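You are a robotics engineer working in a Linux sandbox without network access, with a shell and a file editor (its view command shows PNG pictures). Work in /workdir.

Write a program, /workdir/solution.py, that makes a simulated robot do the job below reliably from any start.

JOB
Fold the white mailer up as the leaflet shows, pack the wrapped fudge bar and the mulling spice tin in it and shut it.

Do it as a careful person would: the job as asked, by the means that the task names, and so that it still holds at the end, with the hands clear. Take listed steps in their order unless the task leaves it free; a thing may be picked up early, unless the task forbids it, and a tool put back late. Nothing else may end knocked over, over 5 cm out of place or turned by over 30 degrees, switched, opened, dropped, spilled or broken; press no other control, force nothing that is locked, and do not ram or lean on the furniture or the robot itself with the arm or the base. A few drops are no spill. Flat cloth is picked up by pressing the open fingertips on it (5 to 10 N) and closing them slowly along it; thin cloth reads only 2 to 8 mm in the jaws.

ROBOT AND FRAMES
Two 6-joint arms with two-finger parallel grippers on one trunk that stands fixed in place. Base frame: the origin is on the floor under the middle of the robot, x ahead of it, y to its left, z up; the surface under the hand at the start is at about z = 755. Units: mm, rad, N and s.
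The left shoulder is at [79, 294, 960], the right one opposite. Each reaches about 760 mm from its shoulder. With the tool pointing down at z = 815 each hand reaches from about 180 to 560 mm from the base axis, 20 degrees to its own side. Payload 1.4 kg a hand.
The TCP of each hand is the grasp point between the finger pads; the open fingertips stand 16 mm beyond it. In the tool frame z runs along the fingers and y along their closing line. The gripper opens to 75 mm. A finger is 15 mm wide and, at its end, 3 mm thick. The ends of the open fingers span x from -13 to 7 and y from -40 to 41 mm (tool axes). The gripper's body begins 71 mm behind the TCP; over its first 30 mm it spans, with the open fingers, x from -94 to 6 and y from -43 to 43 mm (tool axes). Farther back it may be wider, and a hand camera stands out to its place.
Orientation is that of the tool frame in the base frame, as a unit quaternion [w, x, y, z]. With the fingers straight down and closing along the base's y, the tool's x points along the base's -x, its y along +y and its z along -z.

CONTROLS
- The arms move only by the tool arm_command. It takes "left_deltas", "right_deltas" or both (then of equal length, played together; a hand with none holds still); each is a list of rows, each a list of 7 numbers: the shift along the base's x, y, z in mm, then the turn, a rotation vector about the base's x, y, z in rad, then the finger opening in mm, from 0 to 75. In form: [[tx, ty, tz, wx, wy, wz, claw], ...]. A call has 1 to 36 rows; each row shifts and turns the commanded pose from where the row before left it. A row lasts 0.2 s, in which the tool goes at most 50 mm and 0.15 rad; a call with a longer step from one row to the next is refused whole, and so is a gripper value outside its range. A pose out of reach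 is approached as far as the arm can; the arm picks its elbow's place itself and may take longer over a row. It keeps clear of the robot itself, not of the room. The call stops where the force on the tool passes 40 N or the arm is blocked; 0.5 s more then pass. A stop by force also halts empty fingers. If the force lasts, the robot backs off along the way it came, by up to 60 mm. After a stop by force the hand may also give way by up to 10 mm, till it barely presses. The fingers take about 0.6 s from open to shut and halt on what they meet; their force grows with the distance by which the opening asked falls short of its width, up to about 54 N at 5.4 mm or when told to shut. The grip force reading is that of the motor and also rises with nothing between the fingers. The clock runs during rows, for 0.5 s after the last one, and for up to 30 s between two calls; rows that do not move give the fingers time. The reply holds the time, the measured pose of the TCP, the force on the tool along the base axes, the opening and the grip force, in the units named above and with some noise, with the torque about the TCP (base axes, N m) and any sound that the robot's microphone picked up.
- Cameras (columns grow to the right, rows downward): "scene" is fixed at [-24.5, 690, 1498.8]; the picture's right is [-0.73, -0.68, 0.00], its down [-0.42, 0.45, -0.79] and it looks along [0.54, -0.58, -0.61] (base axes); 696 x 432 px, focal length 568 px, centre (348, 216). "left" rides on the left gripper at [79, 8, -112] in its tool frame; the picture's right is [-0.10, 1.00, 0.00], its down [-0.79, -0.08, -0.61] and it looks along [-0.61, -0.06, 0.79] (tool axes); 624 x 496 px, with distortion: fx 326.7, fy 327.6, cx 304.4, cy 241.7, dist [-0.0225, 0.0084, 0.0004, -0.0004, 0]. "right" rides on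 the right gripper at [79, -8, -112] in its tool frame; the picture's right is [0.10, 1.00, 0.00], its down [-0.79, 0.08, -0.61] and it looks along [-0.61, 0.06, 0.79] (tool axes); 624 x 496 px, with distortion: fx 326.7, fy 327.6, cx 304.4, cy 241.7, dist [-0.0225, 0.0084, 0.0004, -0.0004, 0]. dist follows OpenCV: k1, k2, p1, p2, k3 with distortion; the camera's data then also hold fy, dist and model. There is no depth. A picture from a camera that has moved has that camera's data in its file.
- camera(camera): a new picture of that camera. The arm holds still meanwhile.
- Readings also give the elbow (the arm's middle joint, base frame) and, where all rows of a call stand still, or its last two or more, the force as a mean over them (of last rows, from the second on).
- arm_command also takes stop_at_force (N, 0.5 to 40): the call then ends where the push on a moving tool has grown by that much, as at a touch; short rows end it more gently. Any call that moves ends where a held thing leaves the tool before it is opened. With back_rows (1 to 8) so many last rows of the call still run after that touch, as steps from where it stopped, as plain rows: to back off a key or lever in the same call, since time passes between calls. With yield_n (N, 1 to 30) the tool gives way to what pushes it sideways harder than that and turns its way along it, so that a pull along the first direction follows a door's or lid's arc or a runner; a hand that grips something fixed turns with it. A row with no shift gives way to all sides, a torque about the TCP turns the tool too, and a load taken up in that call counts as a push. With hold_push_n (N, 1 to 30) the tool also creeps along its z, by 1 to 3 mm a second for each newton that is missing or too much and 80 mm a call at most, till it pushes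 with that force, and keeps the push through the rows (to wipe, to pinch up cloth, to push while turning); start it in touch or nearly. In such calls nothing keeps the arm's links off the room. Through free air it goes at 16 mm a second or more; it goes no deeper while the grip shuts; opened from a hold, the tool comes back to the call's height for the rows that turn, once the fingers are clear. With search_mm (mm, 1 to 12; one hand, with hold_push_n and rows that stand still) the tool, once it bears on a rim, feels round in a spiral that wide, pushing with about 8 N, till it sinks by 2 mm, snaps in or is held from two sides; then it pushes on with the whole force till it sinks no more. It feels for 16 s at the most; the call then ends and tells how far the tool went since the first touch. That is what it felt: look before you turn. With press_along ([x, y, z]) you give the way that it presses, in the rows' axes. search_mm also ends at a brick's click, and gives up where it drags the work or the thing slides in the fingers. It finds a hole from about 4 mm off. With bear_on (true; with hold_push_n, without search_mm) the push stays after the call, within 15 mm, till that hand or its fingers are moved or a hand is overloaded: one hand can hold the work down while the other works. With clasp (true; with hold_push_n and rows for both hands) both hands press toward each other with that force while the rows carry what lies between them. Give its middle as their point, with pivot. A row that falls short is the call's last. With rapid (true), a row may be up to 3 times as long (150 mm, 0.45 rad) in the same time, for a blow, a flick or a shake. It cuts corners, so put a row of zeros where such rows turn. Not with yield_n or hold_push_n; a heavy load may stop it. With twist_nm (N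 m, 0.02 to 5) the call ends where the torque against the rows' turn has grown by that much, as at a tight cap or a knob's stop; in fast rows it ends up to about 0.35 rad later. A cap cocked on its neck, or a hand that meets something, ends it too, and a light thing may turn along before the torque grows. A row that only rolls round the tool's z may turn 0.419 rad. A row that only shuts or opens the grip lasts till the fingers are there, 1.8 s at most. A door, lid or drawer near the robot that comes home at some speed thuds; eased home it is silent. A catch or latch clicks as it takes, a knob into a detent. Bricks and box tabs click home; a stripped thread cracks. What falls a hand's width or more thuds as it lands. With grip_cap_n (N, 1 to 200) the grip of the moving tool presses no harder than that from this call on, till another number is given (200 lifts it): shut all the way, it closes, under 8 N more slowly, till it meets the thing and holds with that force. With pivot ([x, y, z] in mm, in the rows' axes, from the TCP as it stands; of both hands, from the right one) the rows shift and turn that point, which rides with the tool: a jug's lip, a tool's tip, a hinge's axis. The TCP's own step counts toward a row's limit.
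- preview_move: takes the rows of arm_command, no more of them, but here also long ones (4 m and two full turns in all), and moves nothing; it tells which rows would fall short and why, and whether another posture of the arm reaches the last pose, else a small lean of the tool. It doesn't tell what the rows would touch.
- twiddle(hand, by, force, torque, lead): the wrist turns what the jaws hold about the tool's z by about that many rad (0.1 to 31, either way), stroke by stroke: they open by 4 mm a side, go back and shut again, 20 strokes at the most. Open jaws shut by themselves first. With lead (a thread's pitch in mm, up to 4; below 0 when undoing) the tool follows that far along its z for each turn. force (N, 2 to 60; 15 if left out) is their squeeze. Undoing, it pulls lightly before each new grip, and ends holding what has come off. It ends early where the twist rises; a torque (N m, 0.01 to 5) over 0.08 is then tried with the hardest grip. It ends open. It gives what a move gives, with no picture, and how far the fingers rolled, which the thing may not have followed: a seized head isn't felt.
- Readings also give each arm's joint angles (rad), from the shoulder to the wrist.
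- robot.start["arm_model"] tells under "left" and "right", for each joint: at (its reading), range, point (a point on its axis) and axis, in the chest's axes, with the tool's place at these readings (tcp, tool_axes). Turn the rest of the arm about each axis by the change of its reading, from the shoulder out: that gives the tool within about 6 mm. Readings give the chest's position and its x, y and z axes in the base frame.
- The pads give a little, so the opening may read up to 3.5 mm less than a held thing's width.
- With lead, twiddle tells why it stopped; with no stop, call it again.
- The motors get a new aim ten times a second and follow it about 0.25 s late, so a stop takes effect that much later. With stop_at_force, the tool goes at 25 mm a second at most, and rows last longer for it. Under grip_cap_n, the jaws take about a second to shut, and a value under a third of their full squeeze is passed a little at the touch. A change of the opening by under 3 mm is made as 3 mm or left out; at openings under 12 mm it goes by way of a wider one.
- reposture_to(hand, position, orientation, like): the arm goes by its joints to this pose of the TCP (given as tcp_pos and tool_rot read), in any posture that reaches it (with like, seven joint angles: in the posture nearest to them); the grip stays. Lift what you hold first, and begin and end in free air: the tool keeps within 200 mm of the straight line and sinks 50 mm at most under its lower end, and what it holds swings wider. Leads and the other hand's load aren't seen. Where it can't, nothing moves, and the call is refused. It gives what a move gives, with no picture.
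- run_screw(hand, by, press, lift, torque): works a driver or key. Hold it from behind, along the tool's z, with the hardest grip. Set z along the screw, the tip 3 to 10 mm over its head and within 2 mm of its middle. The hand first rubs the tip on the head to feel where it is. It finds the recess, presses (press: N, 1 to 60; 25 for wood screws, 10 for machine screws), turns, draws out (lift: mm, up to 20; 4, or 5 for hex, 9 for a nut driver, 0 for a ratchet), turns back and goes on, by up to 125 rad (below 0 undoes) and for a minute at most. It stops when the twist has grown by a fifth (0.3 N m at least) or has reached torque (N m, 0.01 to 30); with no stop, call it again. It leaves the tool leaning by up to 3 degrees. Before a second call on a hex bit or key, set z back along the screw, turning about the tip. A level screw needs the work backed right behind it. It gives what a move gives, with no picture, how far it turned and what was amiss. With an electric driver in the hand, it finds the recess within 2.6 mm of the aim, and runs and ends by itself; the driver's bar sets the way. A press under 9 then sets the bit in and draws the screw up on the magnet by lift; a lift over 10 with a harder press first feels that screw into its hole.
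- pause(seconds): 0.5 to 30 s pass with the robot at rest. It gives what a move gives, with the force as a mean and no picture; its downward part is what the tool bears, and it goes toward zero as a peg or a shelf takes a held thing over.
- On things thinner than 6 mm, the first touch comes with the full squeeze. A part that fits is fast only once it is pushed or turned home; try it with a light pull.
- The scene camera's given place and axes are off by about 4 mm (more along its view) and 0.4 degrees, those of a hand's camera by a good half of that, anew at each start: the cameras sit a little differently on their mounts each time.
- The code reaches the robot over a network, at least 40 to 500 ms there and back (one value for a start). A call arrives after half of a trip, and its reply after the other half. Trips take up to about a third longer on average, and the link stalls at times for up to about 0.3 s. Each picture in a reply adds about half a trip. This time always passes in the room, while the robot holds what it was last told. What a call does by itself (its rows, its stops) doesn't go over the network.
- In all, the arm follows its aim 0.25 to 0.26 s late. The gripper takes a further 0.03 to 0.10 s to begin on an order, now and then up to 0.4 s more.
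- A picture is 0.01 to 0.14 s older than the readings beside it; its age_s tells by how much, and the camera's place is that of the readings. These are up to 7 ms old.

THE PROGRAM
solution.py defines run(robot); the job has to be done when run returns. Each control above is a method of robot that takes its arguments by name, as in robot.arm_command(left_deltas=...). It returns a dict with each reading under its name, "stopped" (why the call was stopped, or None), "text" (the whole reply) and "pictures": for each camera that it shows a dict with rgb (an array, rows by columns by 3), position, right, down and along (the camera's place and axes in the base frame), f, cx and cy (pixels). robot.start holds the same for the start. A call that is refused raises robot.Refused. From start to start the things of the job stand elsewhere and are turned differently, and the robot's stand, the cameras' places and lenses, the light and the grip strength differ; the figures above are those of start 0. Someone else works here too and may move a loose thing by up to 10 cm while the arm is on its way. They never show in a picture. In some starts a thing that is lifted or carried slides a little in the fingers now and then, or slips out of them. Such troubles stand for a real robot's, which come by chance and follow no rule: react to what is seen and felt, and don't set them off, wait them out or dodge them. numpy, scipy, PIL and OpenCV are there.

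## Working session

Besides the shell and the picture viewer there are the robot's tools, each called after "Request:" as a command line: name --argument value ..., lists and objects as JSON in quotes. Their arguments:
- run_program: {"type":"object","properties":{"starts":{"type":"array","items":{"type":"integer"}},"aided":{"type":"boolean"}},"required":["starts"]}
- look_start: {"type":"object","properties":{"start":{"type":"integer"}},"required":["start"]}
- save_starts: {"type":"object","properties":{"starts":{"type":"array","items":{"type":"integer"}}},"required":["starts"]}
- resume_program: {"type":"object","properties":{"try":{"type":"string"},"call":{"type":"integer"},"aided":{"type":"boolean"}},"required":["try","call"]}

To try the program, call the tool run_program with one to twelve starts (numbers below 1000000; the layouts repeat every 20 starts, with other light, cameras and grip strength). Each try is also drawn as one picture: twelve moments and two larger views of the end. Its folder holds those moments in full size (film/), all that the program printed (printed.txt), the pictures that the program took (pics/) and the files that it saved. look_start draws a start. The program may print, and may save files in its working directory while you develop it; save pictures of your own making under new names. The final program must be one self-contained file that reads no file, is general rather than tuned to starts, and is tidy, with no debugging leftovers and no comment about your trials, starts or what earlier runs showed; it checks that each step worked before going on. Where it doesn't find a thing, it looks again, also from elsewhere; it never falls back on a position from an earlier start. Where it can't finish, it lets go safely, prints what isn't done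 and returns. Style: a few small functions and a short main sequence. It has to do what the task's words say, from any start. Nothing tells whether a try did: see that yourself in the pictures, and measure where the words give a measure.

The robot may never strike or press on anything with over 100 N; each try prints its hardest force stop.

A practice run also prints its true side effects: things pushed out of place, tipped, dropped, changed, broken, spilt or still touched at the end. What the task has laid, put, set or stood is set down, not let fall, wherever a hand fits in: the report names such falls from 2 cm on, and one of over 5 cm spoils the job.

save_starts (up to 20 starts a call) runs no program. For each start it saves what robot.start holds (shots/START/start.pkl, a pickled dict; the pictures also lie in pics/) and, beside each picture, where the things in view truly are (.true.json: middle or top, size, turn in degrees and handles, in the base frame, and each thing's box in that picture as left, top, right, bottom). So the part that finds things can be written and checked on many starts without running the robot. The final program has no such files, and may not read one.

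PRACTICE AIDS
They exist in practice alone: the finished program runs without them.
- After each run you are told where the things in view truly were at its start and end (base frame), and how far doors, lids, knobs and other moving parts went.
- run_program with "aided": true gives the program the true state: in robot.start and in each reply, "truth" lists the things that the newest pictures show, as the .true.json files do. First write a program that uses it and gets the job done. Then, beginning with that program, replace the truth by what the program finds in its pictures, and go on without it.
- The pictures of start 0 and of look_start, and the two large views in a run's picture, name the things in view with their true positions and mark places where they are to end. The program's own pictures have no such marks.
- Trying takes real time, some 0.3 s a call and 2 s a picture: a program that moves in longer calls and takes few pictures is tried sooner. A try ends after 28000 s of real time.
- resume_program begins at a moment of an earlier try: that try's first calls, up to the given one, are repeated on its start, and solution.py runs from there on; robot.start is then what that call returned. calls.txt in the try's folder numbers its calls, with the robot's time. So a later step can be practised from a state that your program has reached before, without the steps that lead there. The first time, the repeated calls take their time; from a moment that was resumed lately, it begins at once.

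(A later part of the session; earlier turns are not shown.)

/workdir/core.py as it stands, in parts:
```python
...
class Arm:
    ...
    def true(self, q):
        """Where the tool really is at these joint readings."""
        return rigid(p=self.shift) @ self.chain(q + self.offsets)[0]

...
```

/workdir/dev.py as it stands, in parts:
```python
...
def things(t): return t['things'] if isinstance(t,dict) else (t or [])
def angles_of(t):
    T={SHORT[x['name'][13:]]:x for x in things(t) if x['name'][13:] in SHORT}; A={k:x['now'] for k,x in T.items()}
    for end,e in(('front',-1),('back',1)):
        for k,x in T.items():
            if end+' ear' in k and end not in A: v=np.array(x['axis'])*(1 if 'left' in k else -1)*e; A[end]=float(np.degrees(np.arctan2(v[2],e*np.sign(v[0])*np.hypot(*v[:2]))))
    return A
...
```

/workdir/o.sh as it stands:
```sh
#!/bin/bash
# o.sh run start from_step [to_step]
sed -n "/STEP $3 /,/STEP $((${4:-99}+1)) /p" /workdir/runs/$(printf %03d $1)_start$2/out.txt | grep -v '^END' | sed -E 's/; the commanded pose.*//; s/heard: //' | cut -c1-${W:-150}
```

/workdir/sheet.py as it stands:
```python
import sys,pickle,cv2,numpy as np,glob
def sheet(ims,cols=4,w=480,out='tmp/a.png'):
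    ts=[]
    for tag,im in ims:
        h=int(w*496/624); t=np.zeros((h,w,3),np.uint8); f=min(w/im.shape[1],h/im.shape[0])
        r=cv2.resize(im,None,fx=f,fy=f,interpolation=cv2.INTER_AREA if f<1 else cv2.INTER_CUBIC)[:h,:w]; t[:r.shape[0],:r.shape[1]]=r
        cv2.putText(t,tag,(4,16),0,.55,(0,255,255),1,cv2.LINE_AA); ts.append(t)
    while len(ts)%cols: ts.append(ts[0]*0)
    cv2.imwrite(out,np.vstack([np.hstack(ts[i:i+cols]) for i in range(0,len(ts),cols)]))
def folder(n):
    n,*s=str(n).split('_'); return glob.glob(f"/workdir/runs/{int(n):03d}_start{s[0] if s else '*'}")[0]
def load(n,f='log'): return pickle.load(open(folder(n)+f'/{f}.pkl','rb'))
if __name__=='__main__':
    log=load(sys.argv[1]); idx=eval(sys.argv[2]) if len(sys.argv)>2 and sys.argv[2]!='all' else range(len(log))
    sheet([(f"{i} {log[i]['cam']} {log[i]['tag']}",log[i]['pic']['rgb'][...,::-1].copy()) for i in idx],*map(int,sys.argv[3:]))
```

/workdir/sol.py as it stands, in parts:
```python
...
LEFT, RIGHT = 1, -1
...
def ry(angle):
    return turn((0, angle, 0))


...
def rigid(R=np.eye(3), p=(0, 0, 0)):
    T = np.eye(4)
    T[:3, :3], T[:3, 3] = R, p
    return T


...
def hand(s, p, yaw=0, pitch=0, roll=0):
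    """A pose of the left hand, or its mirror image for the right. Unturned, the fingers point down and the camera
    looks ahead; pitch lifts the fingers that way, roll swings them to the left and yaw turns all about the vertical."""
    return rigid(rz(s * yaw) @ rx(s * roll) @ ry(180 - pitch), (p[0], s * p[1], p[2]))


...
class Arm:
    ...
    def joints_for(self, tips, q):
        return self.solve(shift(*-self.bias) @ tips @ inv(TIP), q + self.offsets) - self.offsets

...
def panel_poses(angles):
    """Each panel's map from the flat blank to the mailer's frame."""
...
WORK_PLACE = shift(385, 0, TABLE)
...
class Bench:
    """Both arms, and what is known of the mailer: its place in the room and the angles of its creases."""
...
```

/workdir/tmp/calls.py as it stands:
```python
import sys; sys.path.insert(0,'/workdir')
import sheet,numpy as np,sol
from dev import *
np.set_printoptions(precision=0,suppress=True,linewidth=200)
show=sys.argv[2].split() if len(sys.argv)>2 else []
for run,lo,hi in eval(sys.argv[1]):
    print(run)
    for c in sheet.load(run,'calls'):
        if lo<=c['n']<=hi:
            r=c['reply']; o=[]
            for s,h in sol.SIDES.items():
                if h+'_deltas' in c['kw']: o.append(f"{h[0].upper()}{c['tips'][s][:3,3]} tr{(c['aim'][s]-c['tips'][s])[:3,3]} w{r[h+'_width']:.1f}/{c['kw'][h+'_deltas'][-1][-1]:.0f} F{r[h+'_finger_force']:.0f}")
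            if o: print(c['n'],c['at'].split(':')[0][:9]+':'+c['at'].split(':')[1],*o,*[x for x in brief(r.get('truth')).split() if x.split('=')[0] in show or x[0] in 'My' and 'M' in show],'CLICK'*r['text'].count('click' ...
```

```bash
cd /workdir && python3 tmp/calls.py "[('65_109',379,387),('65_109',402,404),('65_109',420,422),('65_117',409,417),('65_117',452,462),('65_117',479,486)]" "M flap lid RW" | cut -c1-190
```

```text
65_109
379 fold_flap:1272 L[ 22. 232. 160.] tr[-2. -2.  0.] w0.0/0 F40 R[  18. -229.  158.] tr[ 2. -1.  2.] w0.0/0 F38 M389,-7,0 y1 RW=-1  
380 fold_flap:1273 L[ 82.  36. 214.] tr[-4.  2. -1.] w0.0/0 F39 R[ 52. -61.  94.] tr[ 4. -1.  4.] w34.0/34 F0 M389,-4,0 y2 flap=-3 lid=-1  
381 fold_flap:1274 L[ 78.  38. 211.] tr[0. 0. 1.] w0.0/0 F39 M389,-4,0 y2 flap=-3 lid=-1  
382 fold_flap:1275 R[ 52. -61.  94.] tr[ 3. -1.  4.] w2.0/0 F51 M385,-4,0 y1 flap=-3 lid=-2 RW=2  
383 fold_flap:1276 L[ 60.  43. 160.] tr[-42.  -5. -17.] w0.0/0 F39 R[ 52. -59.  94.] tr[ 4. -3.  3.] w2.2/0 F51 M386,-4,0 y3 flap=20 RW=2  
385 fold_flap:1278 L[ 37.  48. 189.] tr[-19. -10.   3.] w0.0/0 F39 R[ 43. -55.  96.] tr[13. -7.  1.] w2.2/0 F51 M371,3,2 y4 flap=19 lid=-2 RW=2  
386 fold_flap:1279 L[ 21. 171. 208.] tr[-2. -3. -0.] w0.0/0 F40 R[  52. -168.  129.] tr[4. 1. 2.] w34.2/34 F0 M371,3,0 y5 flap=13 lid=2 RW=1  
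387 fold_flap:1280 L[ -7. 150. 190.] tr[-3. -0.  0.] w0.0/0 F39 R[ -15. -149.  190.] tr[ 5. -1.  0.] w0.0/0 F38 M371,3,0 y5 flap=13 lid=2 RW=1  
65_109
403 fold_flap:1278 L[ 32.  42. 196.] tr[-13.  -4.  -3.] w0.0/0 F40 R[ 43. -56.  94.] tr[12. -6.  3.] w2.2/0 F51 M355,10,1 y8 flap=25 lid=-2 RW=2  
404 fold_flap:1279 L[ 21. 171. 208.] tr[-3. -3. -1.] w0.0/0 F40 R[  50. -167.  134.] tr[ 6.  0. -3.] w34.2/34 F0 M356,11,0 y8 flap=17 lid=2 RW=1  
65_109
421 fold_flap:1278 L[ 30.  38. 193.] tr[-11.  -0.  -0.] w0.0/0 F39 R[ 45. -57.  95.] tr[10. -5.  2.] w2.0/0 F50 M342,17,1 y10 flap=39 lid=-2 RW=1  
422 fold_flap:1279 L[ 22. 170. 207.] tr[-3. -2.  1.] w0.0/0 F40 R[  51. -165.  133.] tr[ 5. -1. -1.] w34.0/34 F0 M343,17,0 y10 flap=37  
65_117
409 fold_flap:1272 L[ 18. 232. 159.] tr[ 2. -2.  1.] w0.0/0 F45 R[  19. -230.  159.] tr[ 1. -0.  1.] w0.0/0 F45 M384,1,0 y0  
410 fold_flap:1273 L[ 82.  38. 207.] tr[3. 0. 2.] w0.0/0 F44 R[ 55. -62.  98.] tr[ 0.  0. -1.] w34.0/34 F0 M384,1,0 y0 flap=-9 lid=-2  
411 fold_flap:1274 L[ 85.  38. 210.] tr[-1.  0. -0.] w0.0/0 F44 M384,1,0 y0 flap=-9 lid=-2  
412 fold_flap:1275 R[ 53. -63.  95.] tr[2. 1. 2.] w2.2/0 F59 M384,1,0 y0 flap=-9  
413 fold_flap:1276 L[ 21.  40. 141.] tr[-3. -2.  2.] w0.0/0 F45 R[ 53. -61.  95.] tr[ 2. -1.  2.] w2.2/0 F59 M384,2,0 y1 flap=131  
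415 fold_flap:1278 L[ 18.  37. 193.] tr[-0.  1.  0.] w0.0/0 F45 R[ 56. -63.  96.] tr[-0.  1.  2.] w2.2/0 F59 M385,2,1 y1 flap=77 lid=-1  
416 fold_flap:1279 L[ 17. 169. 206.] tr[ 1. -1.  1.] w0.0/0 F44 R[  56. -169.  130.] tr[0. 3. 1.] w34.1/34 F0 M385,2,0 y1 flap=77 lid=-1  
417 fold_flap:1280 L[-11. 149. 190.] tr[ 1.  1. -0.] w0.0/0 F44 R[  -9. -151.  192.] tr[-1.  1. -2.] w0.0/0 F45 M385,2,0 y1 flap=77 lid=-1  
65_117
452 fold_wing:1302 R[ 105. -111.  106.] tr[-1.  1. -1.] w50.2/50 F0 M382,0,1 y0 lid=-1  
453 fold_wing:1303 R[ 102. -111.  101.] tr[2. 0. 4.] w50.2/50 F0 M382,0,1 y0 lid=-1  
454 fold_wing:1303 R[ 104. -112.  103.] tr[-0.  2.  2.] w50.2/50 F0 M382,0,1 y0 lid=-1  
455 fold_wing:1304 R[  48. -115.  108.] tr[-17.   7.  -3.] w49.8/50 F0 M378,-2,4 y-2 RW=25  
456 fold_wing:1306 R[ 65. -73. 110.] tr[-22.   6.  -5.] w46.3/47 F0 M380,0,3 y-1 lid=6 RW=18  
457 fold_wing:1306 R[ 58. -49. 105.] tr[-10.   5.  -0.] w18.2/18 F0 M379,0,3 y-1 lid=6 RW=22  
459 fold_wing:1308 R[ 58. -81. 111.] tr[-16.  -1.  -6.] w47.8/48 F0 M375,-3,4 y-4 lid=6 RW=12  
460 fold_wing:1309 R[  43. -164.  105.] tr[-1.  2.  0.] w48.0/48 F0 M376,-3,2 y-3 lid=2 RW=11  
461 fold_wing:1310 R[ -11. -153.  190.] tr[1. 3. 0.] w0.0/0 F31 M377,-2,2 y-2 lid=2 RW=11  
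462 holding_f:833 L[-66. 114. 144.] tr[ 1. -1.  1.] w30.4/30 F0 M377,-1,0 y-2 flap=76 lid=1 RW=11  
65_117
479 fold_wing:1303 R[ 104. -111.  105.] tr[-0.  0.  0.] w50.2/50 F0 M380,1,1 y0 lid=1 RW=11  
480 fold_wing:1304 R[  49. -113.  109.] tr[-17.   6.  -4.] w50.0/50 F0 M378,0,3 y-1 RW=29  
481 fold_wing:1306 R[ 48. -69. 105.] tr[-5.  2.  0.] w46.9/47 F0 M379,1,2 y0 lid=1 RW=120  
482 fold_wing:1306 R[ 47. -47. 102.] tr[2. 4. 3.] w18.0/18 F1 M380,2,1 y0 flap=75 lid=-2 RW=154  
484 fold_wing:1308 R[ 44. -82. 102.] tr[-2.  0.  3.] w48.0/48 F0 M380,2,1 y0 lid=-2 RW=91  
485 fold_wing:1309 R[  42. -163.  106.] tr[ 0.  1. -1.] w48.0/48 F0 M380,2,1 y0 RW=91  
486 fold_wing:1310 R[  -9. -151.  189.] tr[-1.  1.  1.] w0.0/0 F44 M380,2,1 y0 lid=-1 RW=91  
```

```bash
cd /workdir && cat fake.py; cat sub.py; cat mk.sh build.sh
```

```text
"""Kinematic dry run of sol.py: reach, joint margins, clearances (development only)."""
import sys,pickle,json,inspect; sys.path.insert(0,'/workdir')
import sol, plan
from sol import *
from dev import things
np.set_printoptions(precision=0,suppress=True,linewidth=200)
class R:
    Refused=RuntimeError
    def __init__(s,n): s.start=pickle.load(open(f'/workdir/shots/{n}/start.pkl','rb'))
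def where():
    f=[x for x in inspect.stack() if x.filename.endswith('sol.py') and x.function not in('go','move','play','grip','approach','park','survey')]
    return f'{f[0].function}:{f[0].lineno}' if f else '?'
class F(Bench):
    def play(b,aims,**o):
        w=where(); rec=[]
        for k in range(len(next(iter(aims.values())))):
            for s in aims:
                a=b.arms[s]; a.row(*aims[s][k]); a.q=a.wanted; a.width=max(a.grip,2 if a.grip==0 else 0)
                if w.split(':')[0] in('pick','carry_in','clear_work_place') and a.grip==0 and (o.get('grip_cap_n')==5 or b.held[s]): a.width=47; b.held[s]=True
                if w.startswith('seat') and a.grip==0: a.width=9
                if a.grip>0: b.held[s]=False
            rec.append({s:(b.tips(s),b.arms[s].width,np.degrees(np.minimum(b.arms[s].loaded-b.arms[s].limits[:,0],b.arms[s].limits[:,1]-b.arms[s].loaded))) for s in SIDES})
        b.log.append((w,list(aims),rec,dict(b.angles),b.mailer))
        if w.startswith('seat'): b.clicks=2
        if w.startswith('drag') and o=={} and len(aims)==2: b.dragged=1
    def wait(b,t):
        pass
    def settle(b,s): pass
    def look(b,c): return None
    def sight(b,s,loose):
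        if b.angles['left front ear']>80 and b.angles['left outer']==0 and not b.relaxed: b.angles.update(front=72,back=66); b.relaxed=True
def dry(n,off=None):
    T={}
    for c in('scene','left','right'):
        for t in things(json.load(open(f'/workdir/shots/{n}/pics/000_{c}.true.json'))): T[t['name']]=t
    b=F(R(n)); b.log=[]; b.held={1:False,-1:False}; b.relaxed=False
    b.mailer=shift(*T['white mailer']['centre'][:2],TABLE)
    pos={it:rigid(rz(T[k]['yaw']),(*T[k]['centre'][:2],TABLE)) if k in T else rigid(rz(90),(580,-200,TABLE)) for it,k in((FUDGE,'wrapped fudge bar'),(TIN,'mulling spice tin'))}
    looks=[]
    def spot(view,item,middle,span,spread=None):
        if spread is not None: return None
        if span==60: looks.append(item); return b.mailer@shift(3,item.side*30,3) if looks.count(item)>1 else None
        return b.last_seen.get(item,pos[item])
    sol.spot=spot; sol.calibrate=lambda *a:0
    M=b.mailer
    sol.search_place=lambda v,c,a,s:(100,inv(M)); 
    class V: pose=np.eye(4)
    b.look=lambda c:V
    def sb(b,s,pose,first): b.go(s,At(pose,grip=75),step=45)
    sol.sight_blank=sb
    for what,step in STEPS:
        try: step(b)
        except Stuck as e: print(n,'STUCK',what,e,[f'{x.function}:{x.lineno}' for x in inspect.trace() if x.filename.endswith('sol.py')][:2]); let_go(b)
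    return b
if __name__=='__main__':
    for n in map(int,sys.argv[2:]):
        b=dry(n); print('start',n,'calls',len(b.log),'rows',sum(len(l[2]) for l in b.log)); seen={}
        for w,ss,rec,A,M in b.log:
            for s in ss:
                m=np.min([r[s][2] for r in rec],0)
                if m.min()<5: seen[w,s]=min(seen.get((w,s),(99,)),(round(m.min()),f'J{m.argmin()+1}'))
        print('  limits',*[f'{w}{"LR"[s<0]} {j}:{m}' for (w,s),(m,j) in seen.items()],sep='; ')
        if sys.argv[1]=='c':
            for w,ss,rec,A,M in b.log:
                out={}
                for r in rec[::2]+rec[-1:]:
                    for s in ss:
                        txt=plan.clear(SIDES[s],r[s][0],r[s][1],{k.replace('floor','base'):v for k,v in A.items()},(SIDES[-s],r[-s][0],r[-s][1]),lim=8,mx=M[0,3])
                        for k,d in re.findall(r'(\S+/[^:]+):(-?\d+)',txt):
                            if not k.startswith('tip') and not('other' in k and int(d)>25) and not('robot' in k and int(d)>20): out['LR'[s<0]+' '+k]=min(int(d),out.get('LR'[s<0]+' '+k,99))
                if out: print('  ',w,out)
def sub(f,a,b,n=1):
    f={'a':'src/a_base.py','b':'src/b_bench.py','c':'src/c_steps.py'}.get(f,f); f='/workdir/'+f
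    t=open(f).read(); assert t.count(a)==n,(f,a,t.count(a)); open(f,'w').write(t.replace(a,b))
def between(f,a,b,new):
    """Replace from the start of a up to (not including) b."""
    f={'a':'src/a_base.py','b':'src/b_bench.py','c':'src/c_steps.py'}.get(f,f); f='/workdir/'+f
    t=open(f).read(); assert t.count(a)==1,(a,t.count(a)); i=t.index(a); j=t.index(b,i+1) if b else len(t); open(f,'w').write(t[:i]+new+t[j:])
#!/bin/bash
# mk.sh "kwargs": dev solution.py round the current sol.py
cd /workdir; ./build.sh; printf "import sys\nsys.path.insert(0,'/workdir')\nimport devrun\ndef run(robot): devrun.main(robot,$1)\n" > solution.py
#!/bin/bash
cd /workdir; cat src/a_base.py src/b_bench.py src/c_steps.py > sol.py; python3 -c "import sol"
```

```bash
cd /workdir && cat > tmp/k1.py <<'E'
import sys; sys.path.insert(0,'/workdir')
import sheet,pickle,numpy as np,sol,plan,re
from sol import *
np.set_printoptions(precision=0,suppress=True,linewidth=200)
n,st=pickle.load(open(sheet.folder('65_109')+'/ck_12.pkl','rb'))
b=Bench.__new__(Bench); b.__dict__.update(st); b.mailer=WORK_PLACE
for s in (LEFT,RIGHT):
 for pitch,yaw in ((90,-90),(75,-90),(60,-90),(45,-90),(110,-90)):
  hold=rigid(ry(90),(256,s*54,1.5))@hand(s,(0,0,0),yaw,pitch)
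  a=b.arms[s]; q=a.q; out=[]
  for ang in (0,30,60,90,110,128):
    A={**b.angles,'flap':ang,'back':89,'lid':0}
    P=panel_poses(A)['flap']@hold
    try:
        q=a.joints_for(b.mailer@P,q); out.append(str(np.degrees(q)))
    except Stuck: out.append('X')
  print(s,pitch,*out[::2],out[-1])
E
python3 tmp/k1.py; sed -n 1,200p plan.py | grep -n "def clear" -A28
```

```text
1 90 [  9.  28. 122. -60.   8.   2.] [ 11.  26. 142. -79.  10. -58.] [  12.   45.  142.  -97.   10. -108.] [  11.   52.  137.  -99.   10. -126.]
1 75 [ 12.  22. 104.  16.  17. -48.] [ 17.  11. 148. -55.  29. -72.] X X
1 60 [ 16.  23.  90.  41.  32. -58.] [ 25.   2. 150. -44.  52. -73.] X X
1 45 [ 21.  28.  77.  56.  47. -60.] [ 35.  -2. 148. -34.  76. -71.] X X
1 110 X [   9.   32.  121.  -11.  -15. -111.] X X
-1 90 [ 10.  27. 124. -63.   9.   0.] [ 12.  26. 144. -82.  11. -60.] [  12.   45.  143. -100.   11. -110.] [  12.   52.  138. -102.   11. -128.]
-1 75 [ 13.  20. 106.  13.  18. -49.] [ 18.  11. 150. -57.  30. -73.] X X
-1 60 [ 17.  22.  92.  38.  33. -59.] [ 26.   1. 152. -46.  53. -74.] X X
-1 45 [ 22.  25.  79.  53.  48. -61.] [ 37.  -4. 150. -36.  77. -72.] X X
-1 110 X [   9.   31.  122.  -13.  -14. -113.] X X
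25:def clear(side,T,w,angles,other=None,lim=12,mx=370):
26-    pp=panel_poses(angles); out=[]; ps=parts(side,T,w)
27-    for n in PANELS:
28-        P=apply(pp[n],CLOUD[n])
29-        if P[:,2].max()<4: continue
30-        d,k=min((dist(h,P)-1.5,k) for k,h in ps.items())
31-        if d<lim: out.append(f'{k}/{n}:{d:.0f}')
32-    z,k=min((h[:,2].min(),k) for k,h in ps.items() if k[:3]!='tip')
33-    if z<lim: out.append(f'{k}/table:{z:.0f}')
34-    plat=box((160-mx-200,0,80),(400,890,46)); d,k=min((dist(plat,surf(h)),k) for k,h in ps.items())
35-    if d<40: out.append(f'{k}/robot:{d:.0f}')
36-    if other is not None:
37-        po=parts(*other); d,k,j=min((dist(h,surf(g)),k,j) for k,h in ps.items() for j,g in po.items())
38-        if d<60: out.append(f'{k}/other {j}:{d:.0f}')
39-    return ' '.join(out)
40-START=pickle.load(open('/workdir/shots/1/start.pkl','rb')); ARMS={s:Arm(s,START) for s in SIDES}
41-def ik(side,Ts,at=(370,0)):
42-    a=ARMS[side]; q=np.array([-a.sign*.6,.4,1.6,1.,1.57,-a.sign*.3]); out=[]; cur=a.chain(q)[0]
43-    for T in Ts:
44-        g=rigid(p=(*at,TABLE))@T@rigid(p=-TIP); lim=a.limits; miss=0
45-        try:
46-            for f in(.25,.5,.75,1): q=a.solve(blend(cur,g,f),q)
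47-            cur=g
48-        except Stuck: miss=99
49-        m=np.minimum(q-lim[:,0],lim[:,1]-q)
50-        out.append(f"q{np.degrees(q).round().astype(int)}"+(f' LIMIT J{m.argmin()+1} {np.degrees(m.min()):.0f}' if m.min()<.12 else '')+(f' MISS {miss:.0f}' if miss>1 else ''))
51-    return out
```

```bash
cd /workdir && for s in 102 104 107; do ./o.sh 65 $s 4 4 | grep -v "drag\|^STEP 5" | cut -c1-130; done; python3 - <<'E'
import sys; sys.path.insert(0,'/workdir')
import sheet, numpy as np
from dev import *
np.set_printoptions(precision=0,suppress=True,linewidth=200)
for st in (102,104,105,106,107,109,110,111,117):
  o=[]
  for c in sheet.load(f'65_{st}','calls'):
    if c['at'] in('peel:876','peel:878','peel:880','peel:881') or c['at'].startswith('peel') and int(c['at'][5:])>=878:
        A=angles_of(c['reply']['truth']); k='left wing' if c['tips'][1][0,3]>50 else 'front'
        o.append(('|'+k[0] if c['at']=='peel:876' else '')+f"{A.get(k,0):.0f}/w{c['reply']['left_width']:.0f}")
  print(st,*o)
E
```

```text
STEP 4 fold the front wall up call 87 t170 real271
 #21 89 fold_front:928 L 0.90 M314,29,-2 d0,-0 err8,8,1 h0 front=0/-0 back=44/44
 #24 101 peel:872 L 0.88 M404,3,1 d-1,-1 err9,10,0 h-1
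 #25 112 fold_front:933 L 0.90 M404,3,1 d-0,0 err9,10,1 h0 front=1/1 back=38/39
Trouble: the front wall stays flat
 #26 116 fold_front:928 L 0.91 M404,3,1 d0,-0 err9,10,1 h1 front=2/1 back=38/39
 #28 122 peel:872 L 0.90 M404,4,1 d2,1 err9,11,1 h-1
 #29 132 fold_front:933 L 0.89 M402,4,1 d-2,0 err9,10,0 h0 front=19/19 back=38/39
 #30 150 fold_front:949 L 0.87 M402,4,1 d-1,-0 err8,10,0 h0 front=88/88 back=38/39
STEP 4 fold the front wall up call 76 t154 real270
 #17 78 fold_front:928 L 0.88 M308,38,-1 d-0,0 err4,1,-1 h3 front=1/0 back=45/45
 #20 90 peel:872 L 0.91 M409,-4,0 d1,-1 err6,0,0 h0
  STOP 97 peel:878 stopped in row 4 (left hand): the held thing left the tool
 #21 104 fold_front:933 L 0.85 M410,-2,-0 d1,2 err6,2,-0 h2 front=10/11 back=39/40
Trouble: the front wall stays flat
 #22 108 fold_front:928 L 0.86 M410,-1,-0 d-0,0 err6,3,-0 h2 front=10/11 back=39/40
 #24 114 peel:872 L 0.86 M411,-3,-0 d2,1 err7,1,-0 h-1
 #25 126 fold_front:933 L 0.86 M409,-2,0 d-2,1 err8,2,0 h2 front=24/27 back=39/40
 #26 145 fold_front:949 L 0.83 M407,-2,0 d-2,-0 err5,2,0 h2 front=88/88 back=39/40
STEP 4 fold the front wall up call 73 t148 real237
 #17 75 fold_front:928 L 0.91 M305,39,-1 d0,1 err4,-1,-0 h3 front=1/-0 back=44/44
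 #20 87 peel:872 L 0.91 M406,-1,-1 d1,-1 err6,-2,-0 h0
 #21 99 fold_front:933 L 0.89 M404,0,-1 d-2,2 err6,-2,-0 h3 front=18/18 back=39/40
 #22 118 fold_front:949 L 0.25 0.74 M436,3,-11 d32,3 err6,-2,-0 h5 front=58/58 back=39/39
 #23 120 fold_front:949 L 0.73 0.73 M434,5,-11 d-2,2 err4,-0,-0 h4 front=58/58 back=38/39
Trouble: the front wall does not stand
 #24 124 fold_front:928 L 0.76 0.75 M434,5,-11 d-0,0 err4,-0,-0 h3 front=58/58 back=38/39
 #25 143 fold_front:949 L 0.83 M434,4,-11 d0,-1 err3,-1,-0 h3 front=88/88 back=38/39
102 |l0/w63 29/w55 44/w48 44/w48 21/w74 21/w74 |f0/w58 0/w56 1/w56 1/w56 1/w75 1/w75 |f1/w59 24/w57 42/w57 42/w57 20/w75 20/w75
104 |l0/w59 24/w51 42/w48 42/w48 16/w75 16/w75 |f0/w61 23/w58 14/w54 14/w57 12/w56 12/w56 11/w75 11/w75 |f11/w60 35/w56 53/w56 53/w56 27/w75 27/w75
105 |l0/w65 29/w60 43/w48 43/w48 16/w75 16/w75 |f0/w60 23/w58 12/w55 12/w55 12/w54 12/w54 12/w75 12/w75
106 |l0/w65 30/w62 44/w49 44/w49 21/w75 21/w75 |f0/w62 24/w59 40/w57 40/w57 18/w75 18/w75
107 |l0/w64 29/w60 43/w48 43/w48 16/w75 16/w75 |f0/w60 23/w58 41/w57 41/w57 18/w75 18/w75
109 |l0/w66 30/w62 48/w54 43/w48 16/w75 16/w75 |f0/w60 23/w59 14/w55 14/w55 14/w56 14/w56 14/w75 14/w75
110 |l0/w66 30/w63 49/w53 44/w48 17/w75 17/w75 |f0/w58 23/w58 14/w55 14/w55 14/w56 14/w56 14/w75 14/w75
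111 |l1/w64 |l1/w65 30/w60 44/w50 43/w48 16/w75 16/w75 |f0/w60 23/w58 42/w57 42/w57 19/w75 19/w75
117 |l0/w63 29/w59 43/w48 43/w48 20/w75 20/w75 |f0/w61 23/w58 14/w54 14/w57 14/w56 14/w56 14/w75 14/w75
```

```bash
cd /workdir && python3 tmp/calls.py "[('65_107',103,116)]" "M front" | cut -c1-150;  python3 - <<'E'
import sys; sys.path.insert(0,'/workdir')
import sheet, numpy as np
from dev import *
np.set_printoptions(precision=0,suppress=True,linewidth=200)
for st in (102,104,105,106,107,109,110,111,117):
  o=[]; m0=None
  for c in sheet.load(f'65_{st}','calls'):
    if c['at'] in('fold_front:941','fold_front:943','fold_front:944'):
        A=angles_of(c['reply']['truth']); m=[x for x in things(c['reply']['truth']) if x['name']=='white mailer'][0]
        if c['at'][-1]=='1': m0=m
        o.append(f"{A.get('front',0):.0f}/{m['centre'][0]-m0['centre'][0]:.0f},{m['yaw']-m0['yaw']:.0f}")
  print(st,*o)
E
```

```text
65_107
103 fold_fron:939 L[-127.  -53.   25.] tr[ 1. -2.  1.] w0.0/0 F39 M399,2,1 y-1 front=18  
104 fold_fron:940 L[-128.  -56.   27.] tr[1. 1. 0.] w0.0/0 F40 M399,2,1 y-1 front=18  
105 fold_fron:940 L[-126.  -56.   27.] tr[-1.  1. -1.] w0.0/0 F40 M399,2,1 y-1 front=18  
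106 fold_fron:941 L[-127.  -55.    6.] tr[ 0. -0.  1.] w0.0/0 F39 M399,2,1 y-1 front=18  
107 fold_fron:943 L[-101.  -53.   26.] tr[-2. -2.  3.] w0.0/0 F39 M401,2,2 y-1 front=31  
108 fold_fron:943 L[-85. -43.  39.] tr[ 10. -12.  10.] w0.0/0 F39 M416,4,10 y-6 front=40  
109 fold_fron:943 L[-46. -44.  52.] tr[  0. -11.  -1.] w0.0/0 F38 M422,5,1 y-8 front=81  
110 fold_fron:943 L[-33. -47.  30.] tr[12. -8.  9.] w0.0/0 F39 M423,5,1 y-8 front=95  
111 fold_fron:944 L[-35. -33.   3.] tr[ 22. -22.  27.] w0.0/0 F39 M424,5,1 y-9 front=101  
113 fold_fron:946 L[-81. -54. 108.] tr[-2. -1.  1.] w0.0/0 F39 M430,5,1 y-11 front=58  
114 fold_fron:947 L[ -9. 217. 202.] tr[-1. -2.  3.] w75.1/75 F0 M430,5,1 y-11 front=58  
115 leaning:801 R[ -12. -158.   73.] tr[ 2. -2. -0.] w75.1/75 F0 M430,5,1 y-11 front=58  
116 leaning:802 R[ -13. -214.  202.] tr[ 3. -1.  3.] w75.1/75 F0 M430,5,1 y-11 front=58  
102 20/0,0 33/0,0 61/0,0 103/0,0 135/0,0 141/0,0
104 27/0,0 42/0,0 69/1,0 103/1,0 135/1,0 141/1,0
105 12/0,0 26/0,0 56/0,0 105/0,0 135/0,0 141/0,0
106 18/0,0 31/0,0 58/1,0 103/1,0 135/1,0 141/1,0
107 18/0,0 31/2,0 40/17,-5 81/23,-7 95/24,-7 101/25,-8 58/0,0 70/0,0 95/0,0 116/1,0 135/1,0 141/1,0
109 14/0,0 27/0,0 53/0,0 105/0,0 136/0,0 141/0,0
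110 14/0,0 31/0,0 58/2,-1 104/2,-1 135/2,-1 141/2,-1
111 19/0,0 34/0,0 62/1,0 103/1,0 135/1,0 141/1,0
117 14/0,0 28/0,0 52/0,0 108/1,0 136/1,0 142/1,0
```

```bash
cd /workdir && python3 - <<'E'
import sys,json; sys.path.insert(0,'/workdir')
from dev import things
for n in range(20):
    T={}
    for c in('scene','left','right'):
        for t in things(json.load(open(f'shots/{n}/pics/000_{c}.true.json'))): T[t['name']]=t
    print(n,*[f"{k}@{t['centre'][0]:.0f},{t['centre'][1]:.0f}" for k,t in T.items() if not any(w in k for w in('mailer','fudge','spice'))])
E
```

```text
0
1
2
3
4
5
6
7
8
9
10
11 leaflet@690,300
12
13
14
15
16
17
18
19
```

```bash
cd /workdir && python3 - <<'E'
import cv2,numpy as np
ims=[cv2.resize(cv2.imread(f'shots/{n}/pics/000_scene.png')[0:400,60:696],None,fx=.55,fy=.55,interpolation=cv2.INTER_AREA) for n in (0,5,6,8,10,11,12,14,15,16,17,19)]
cv2.imwrite('tmp/a.png',np.vstack([np.hstack(ims[i:i+4]) for i in (0,4,8)]))
E
```

```text
(no output)
```

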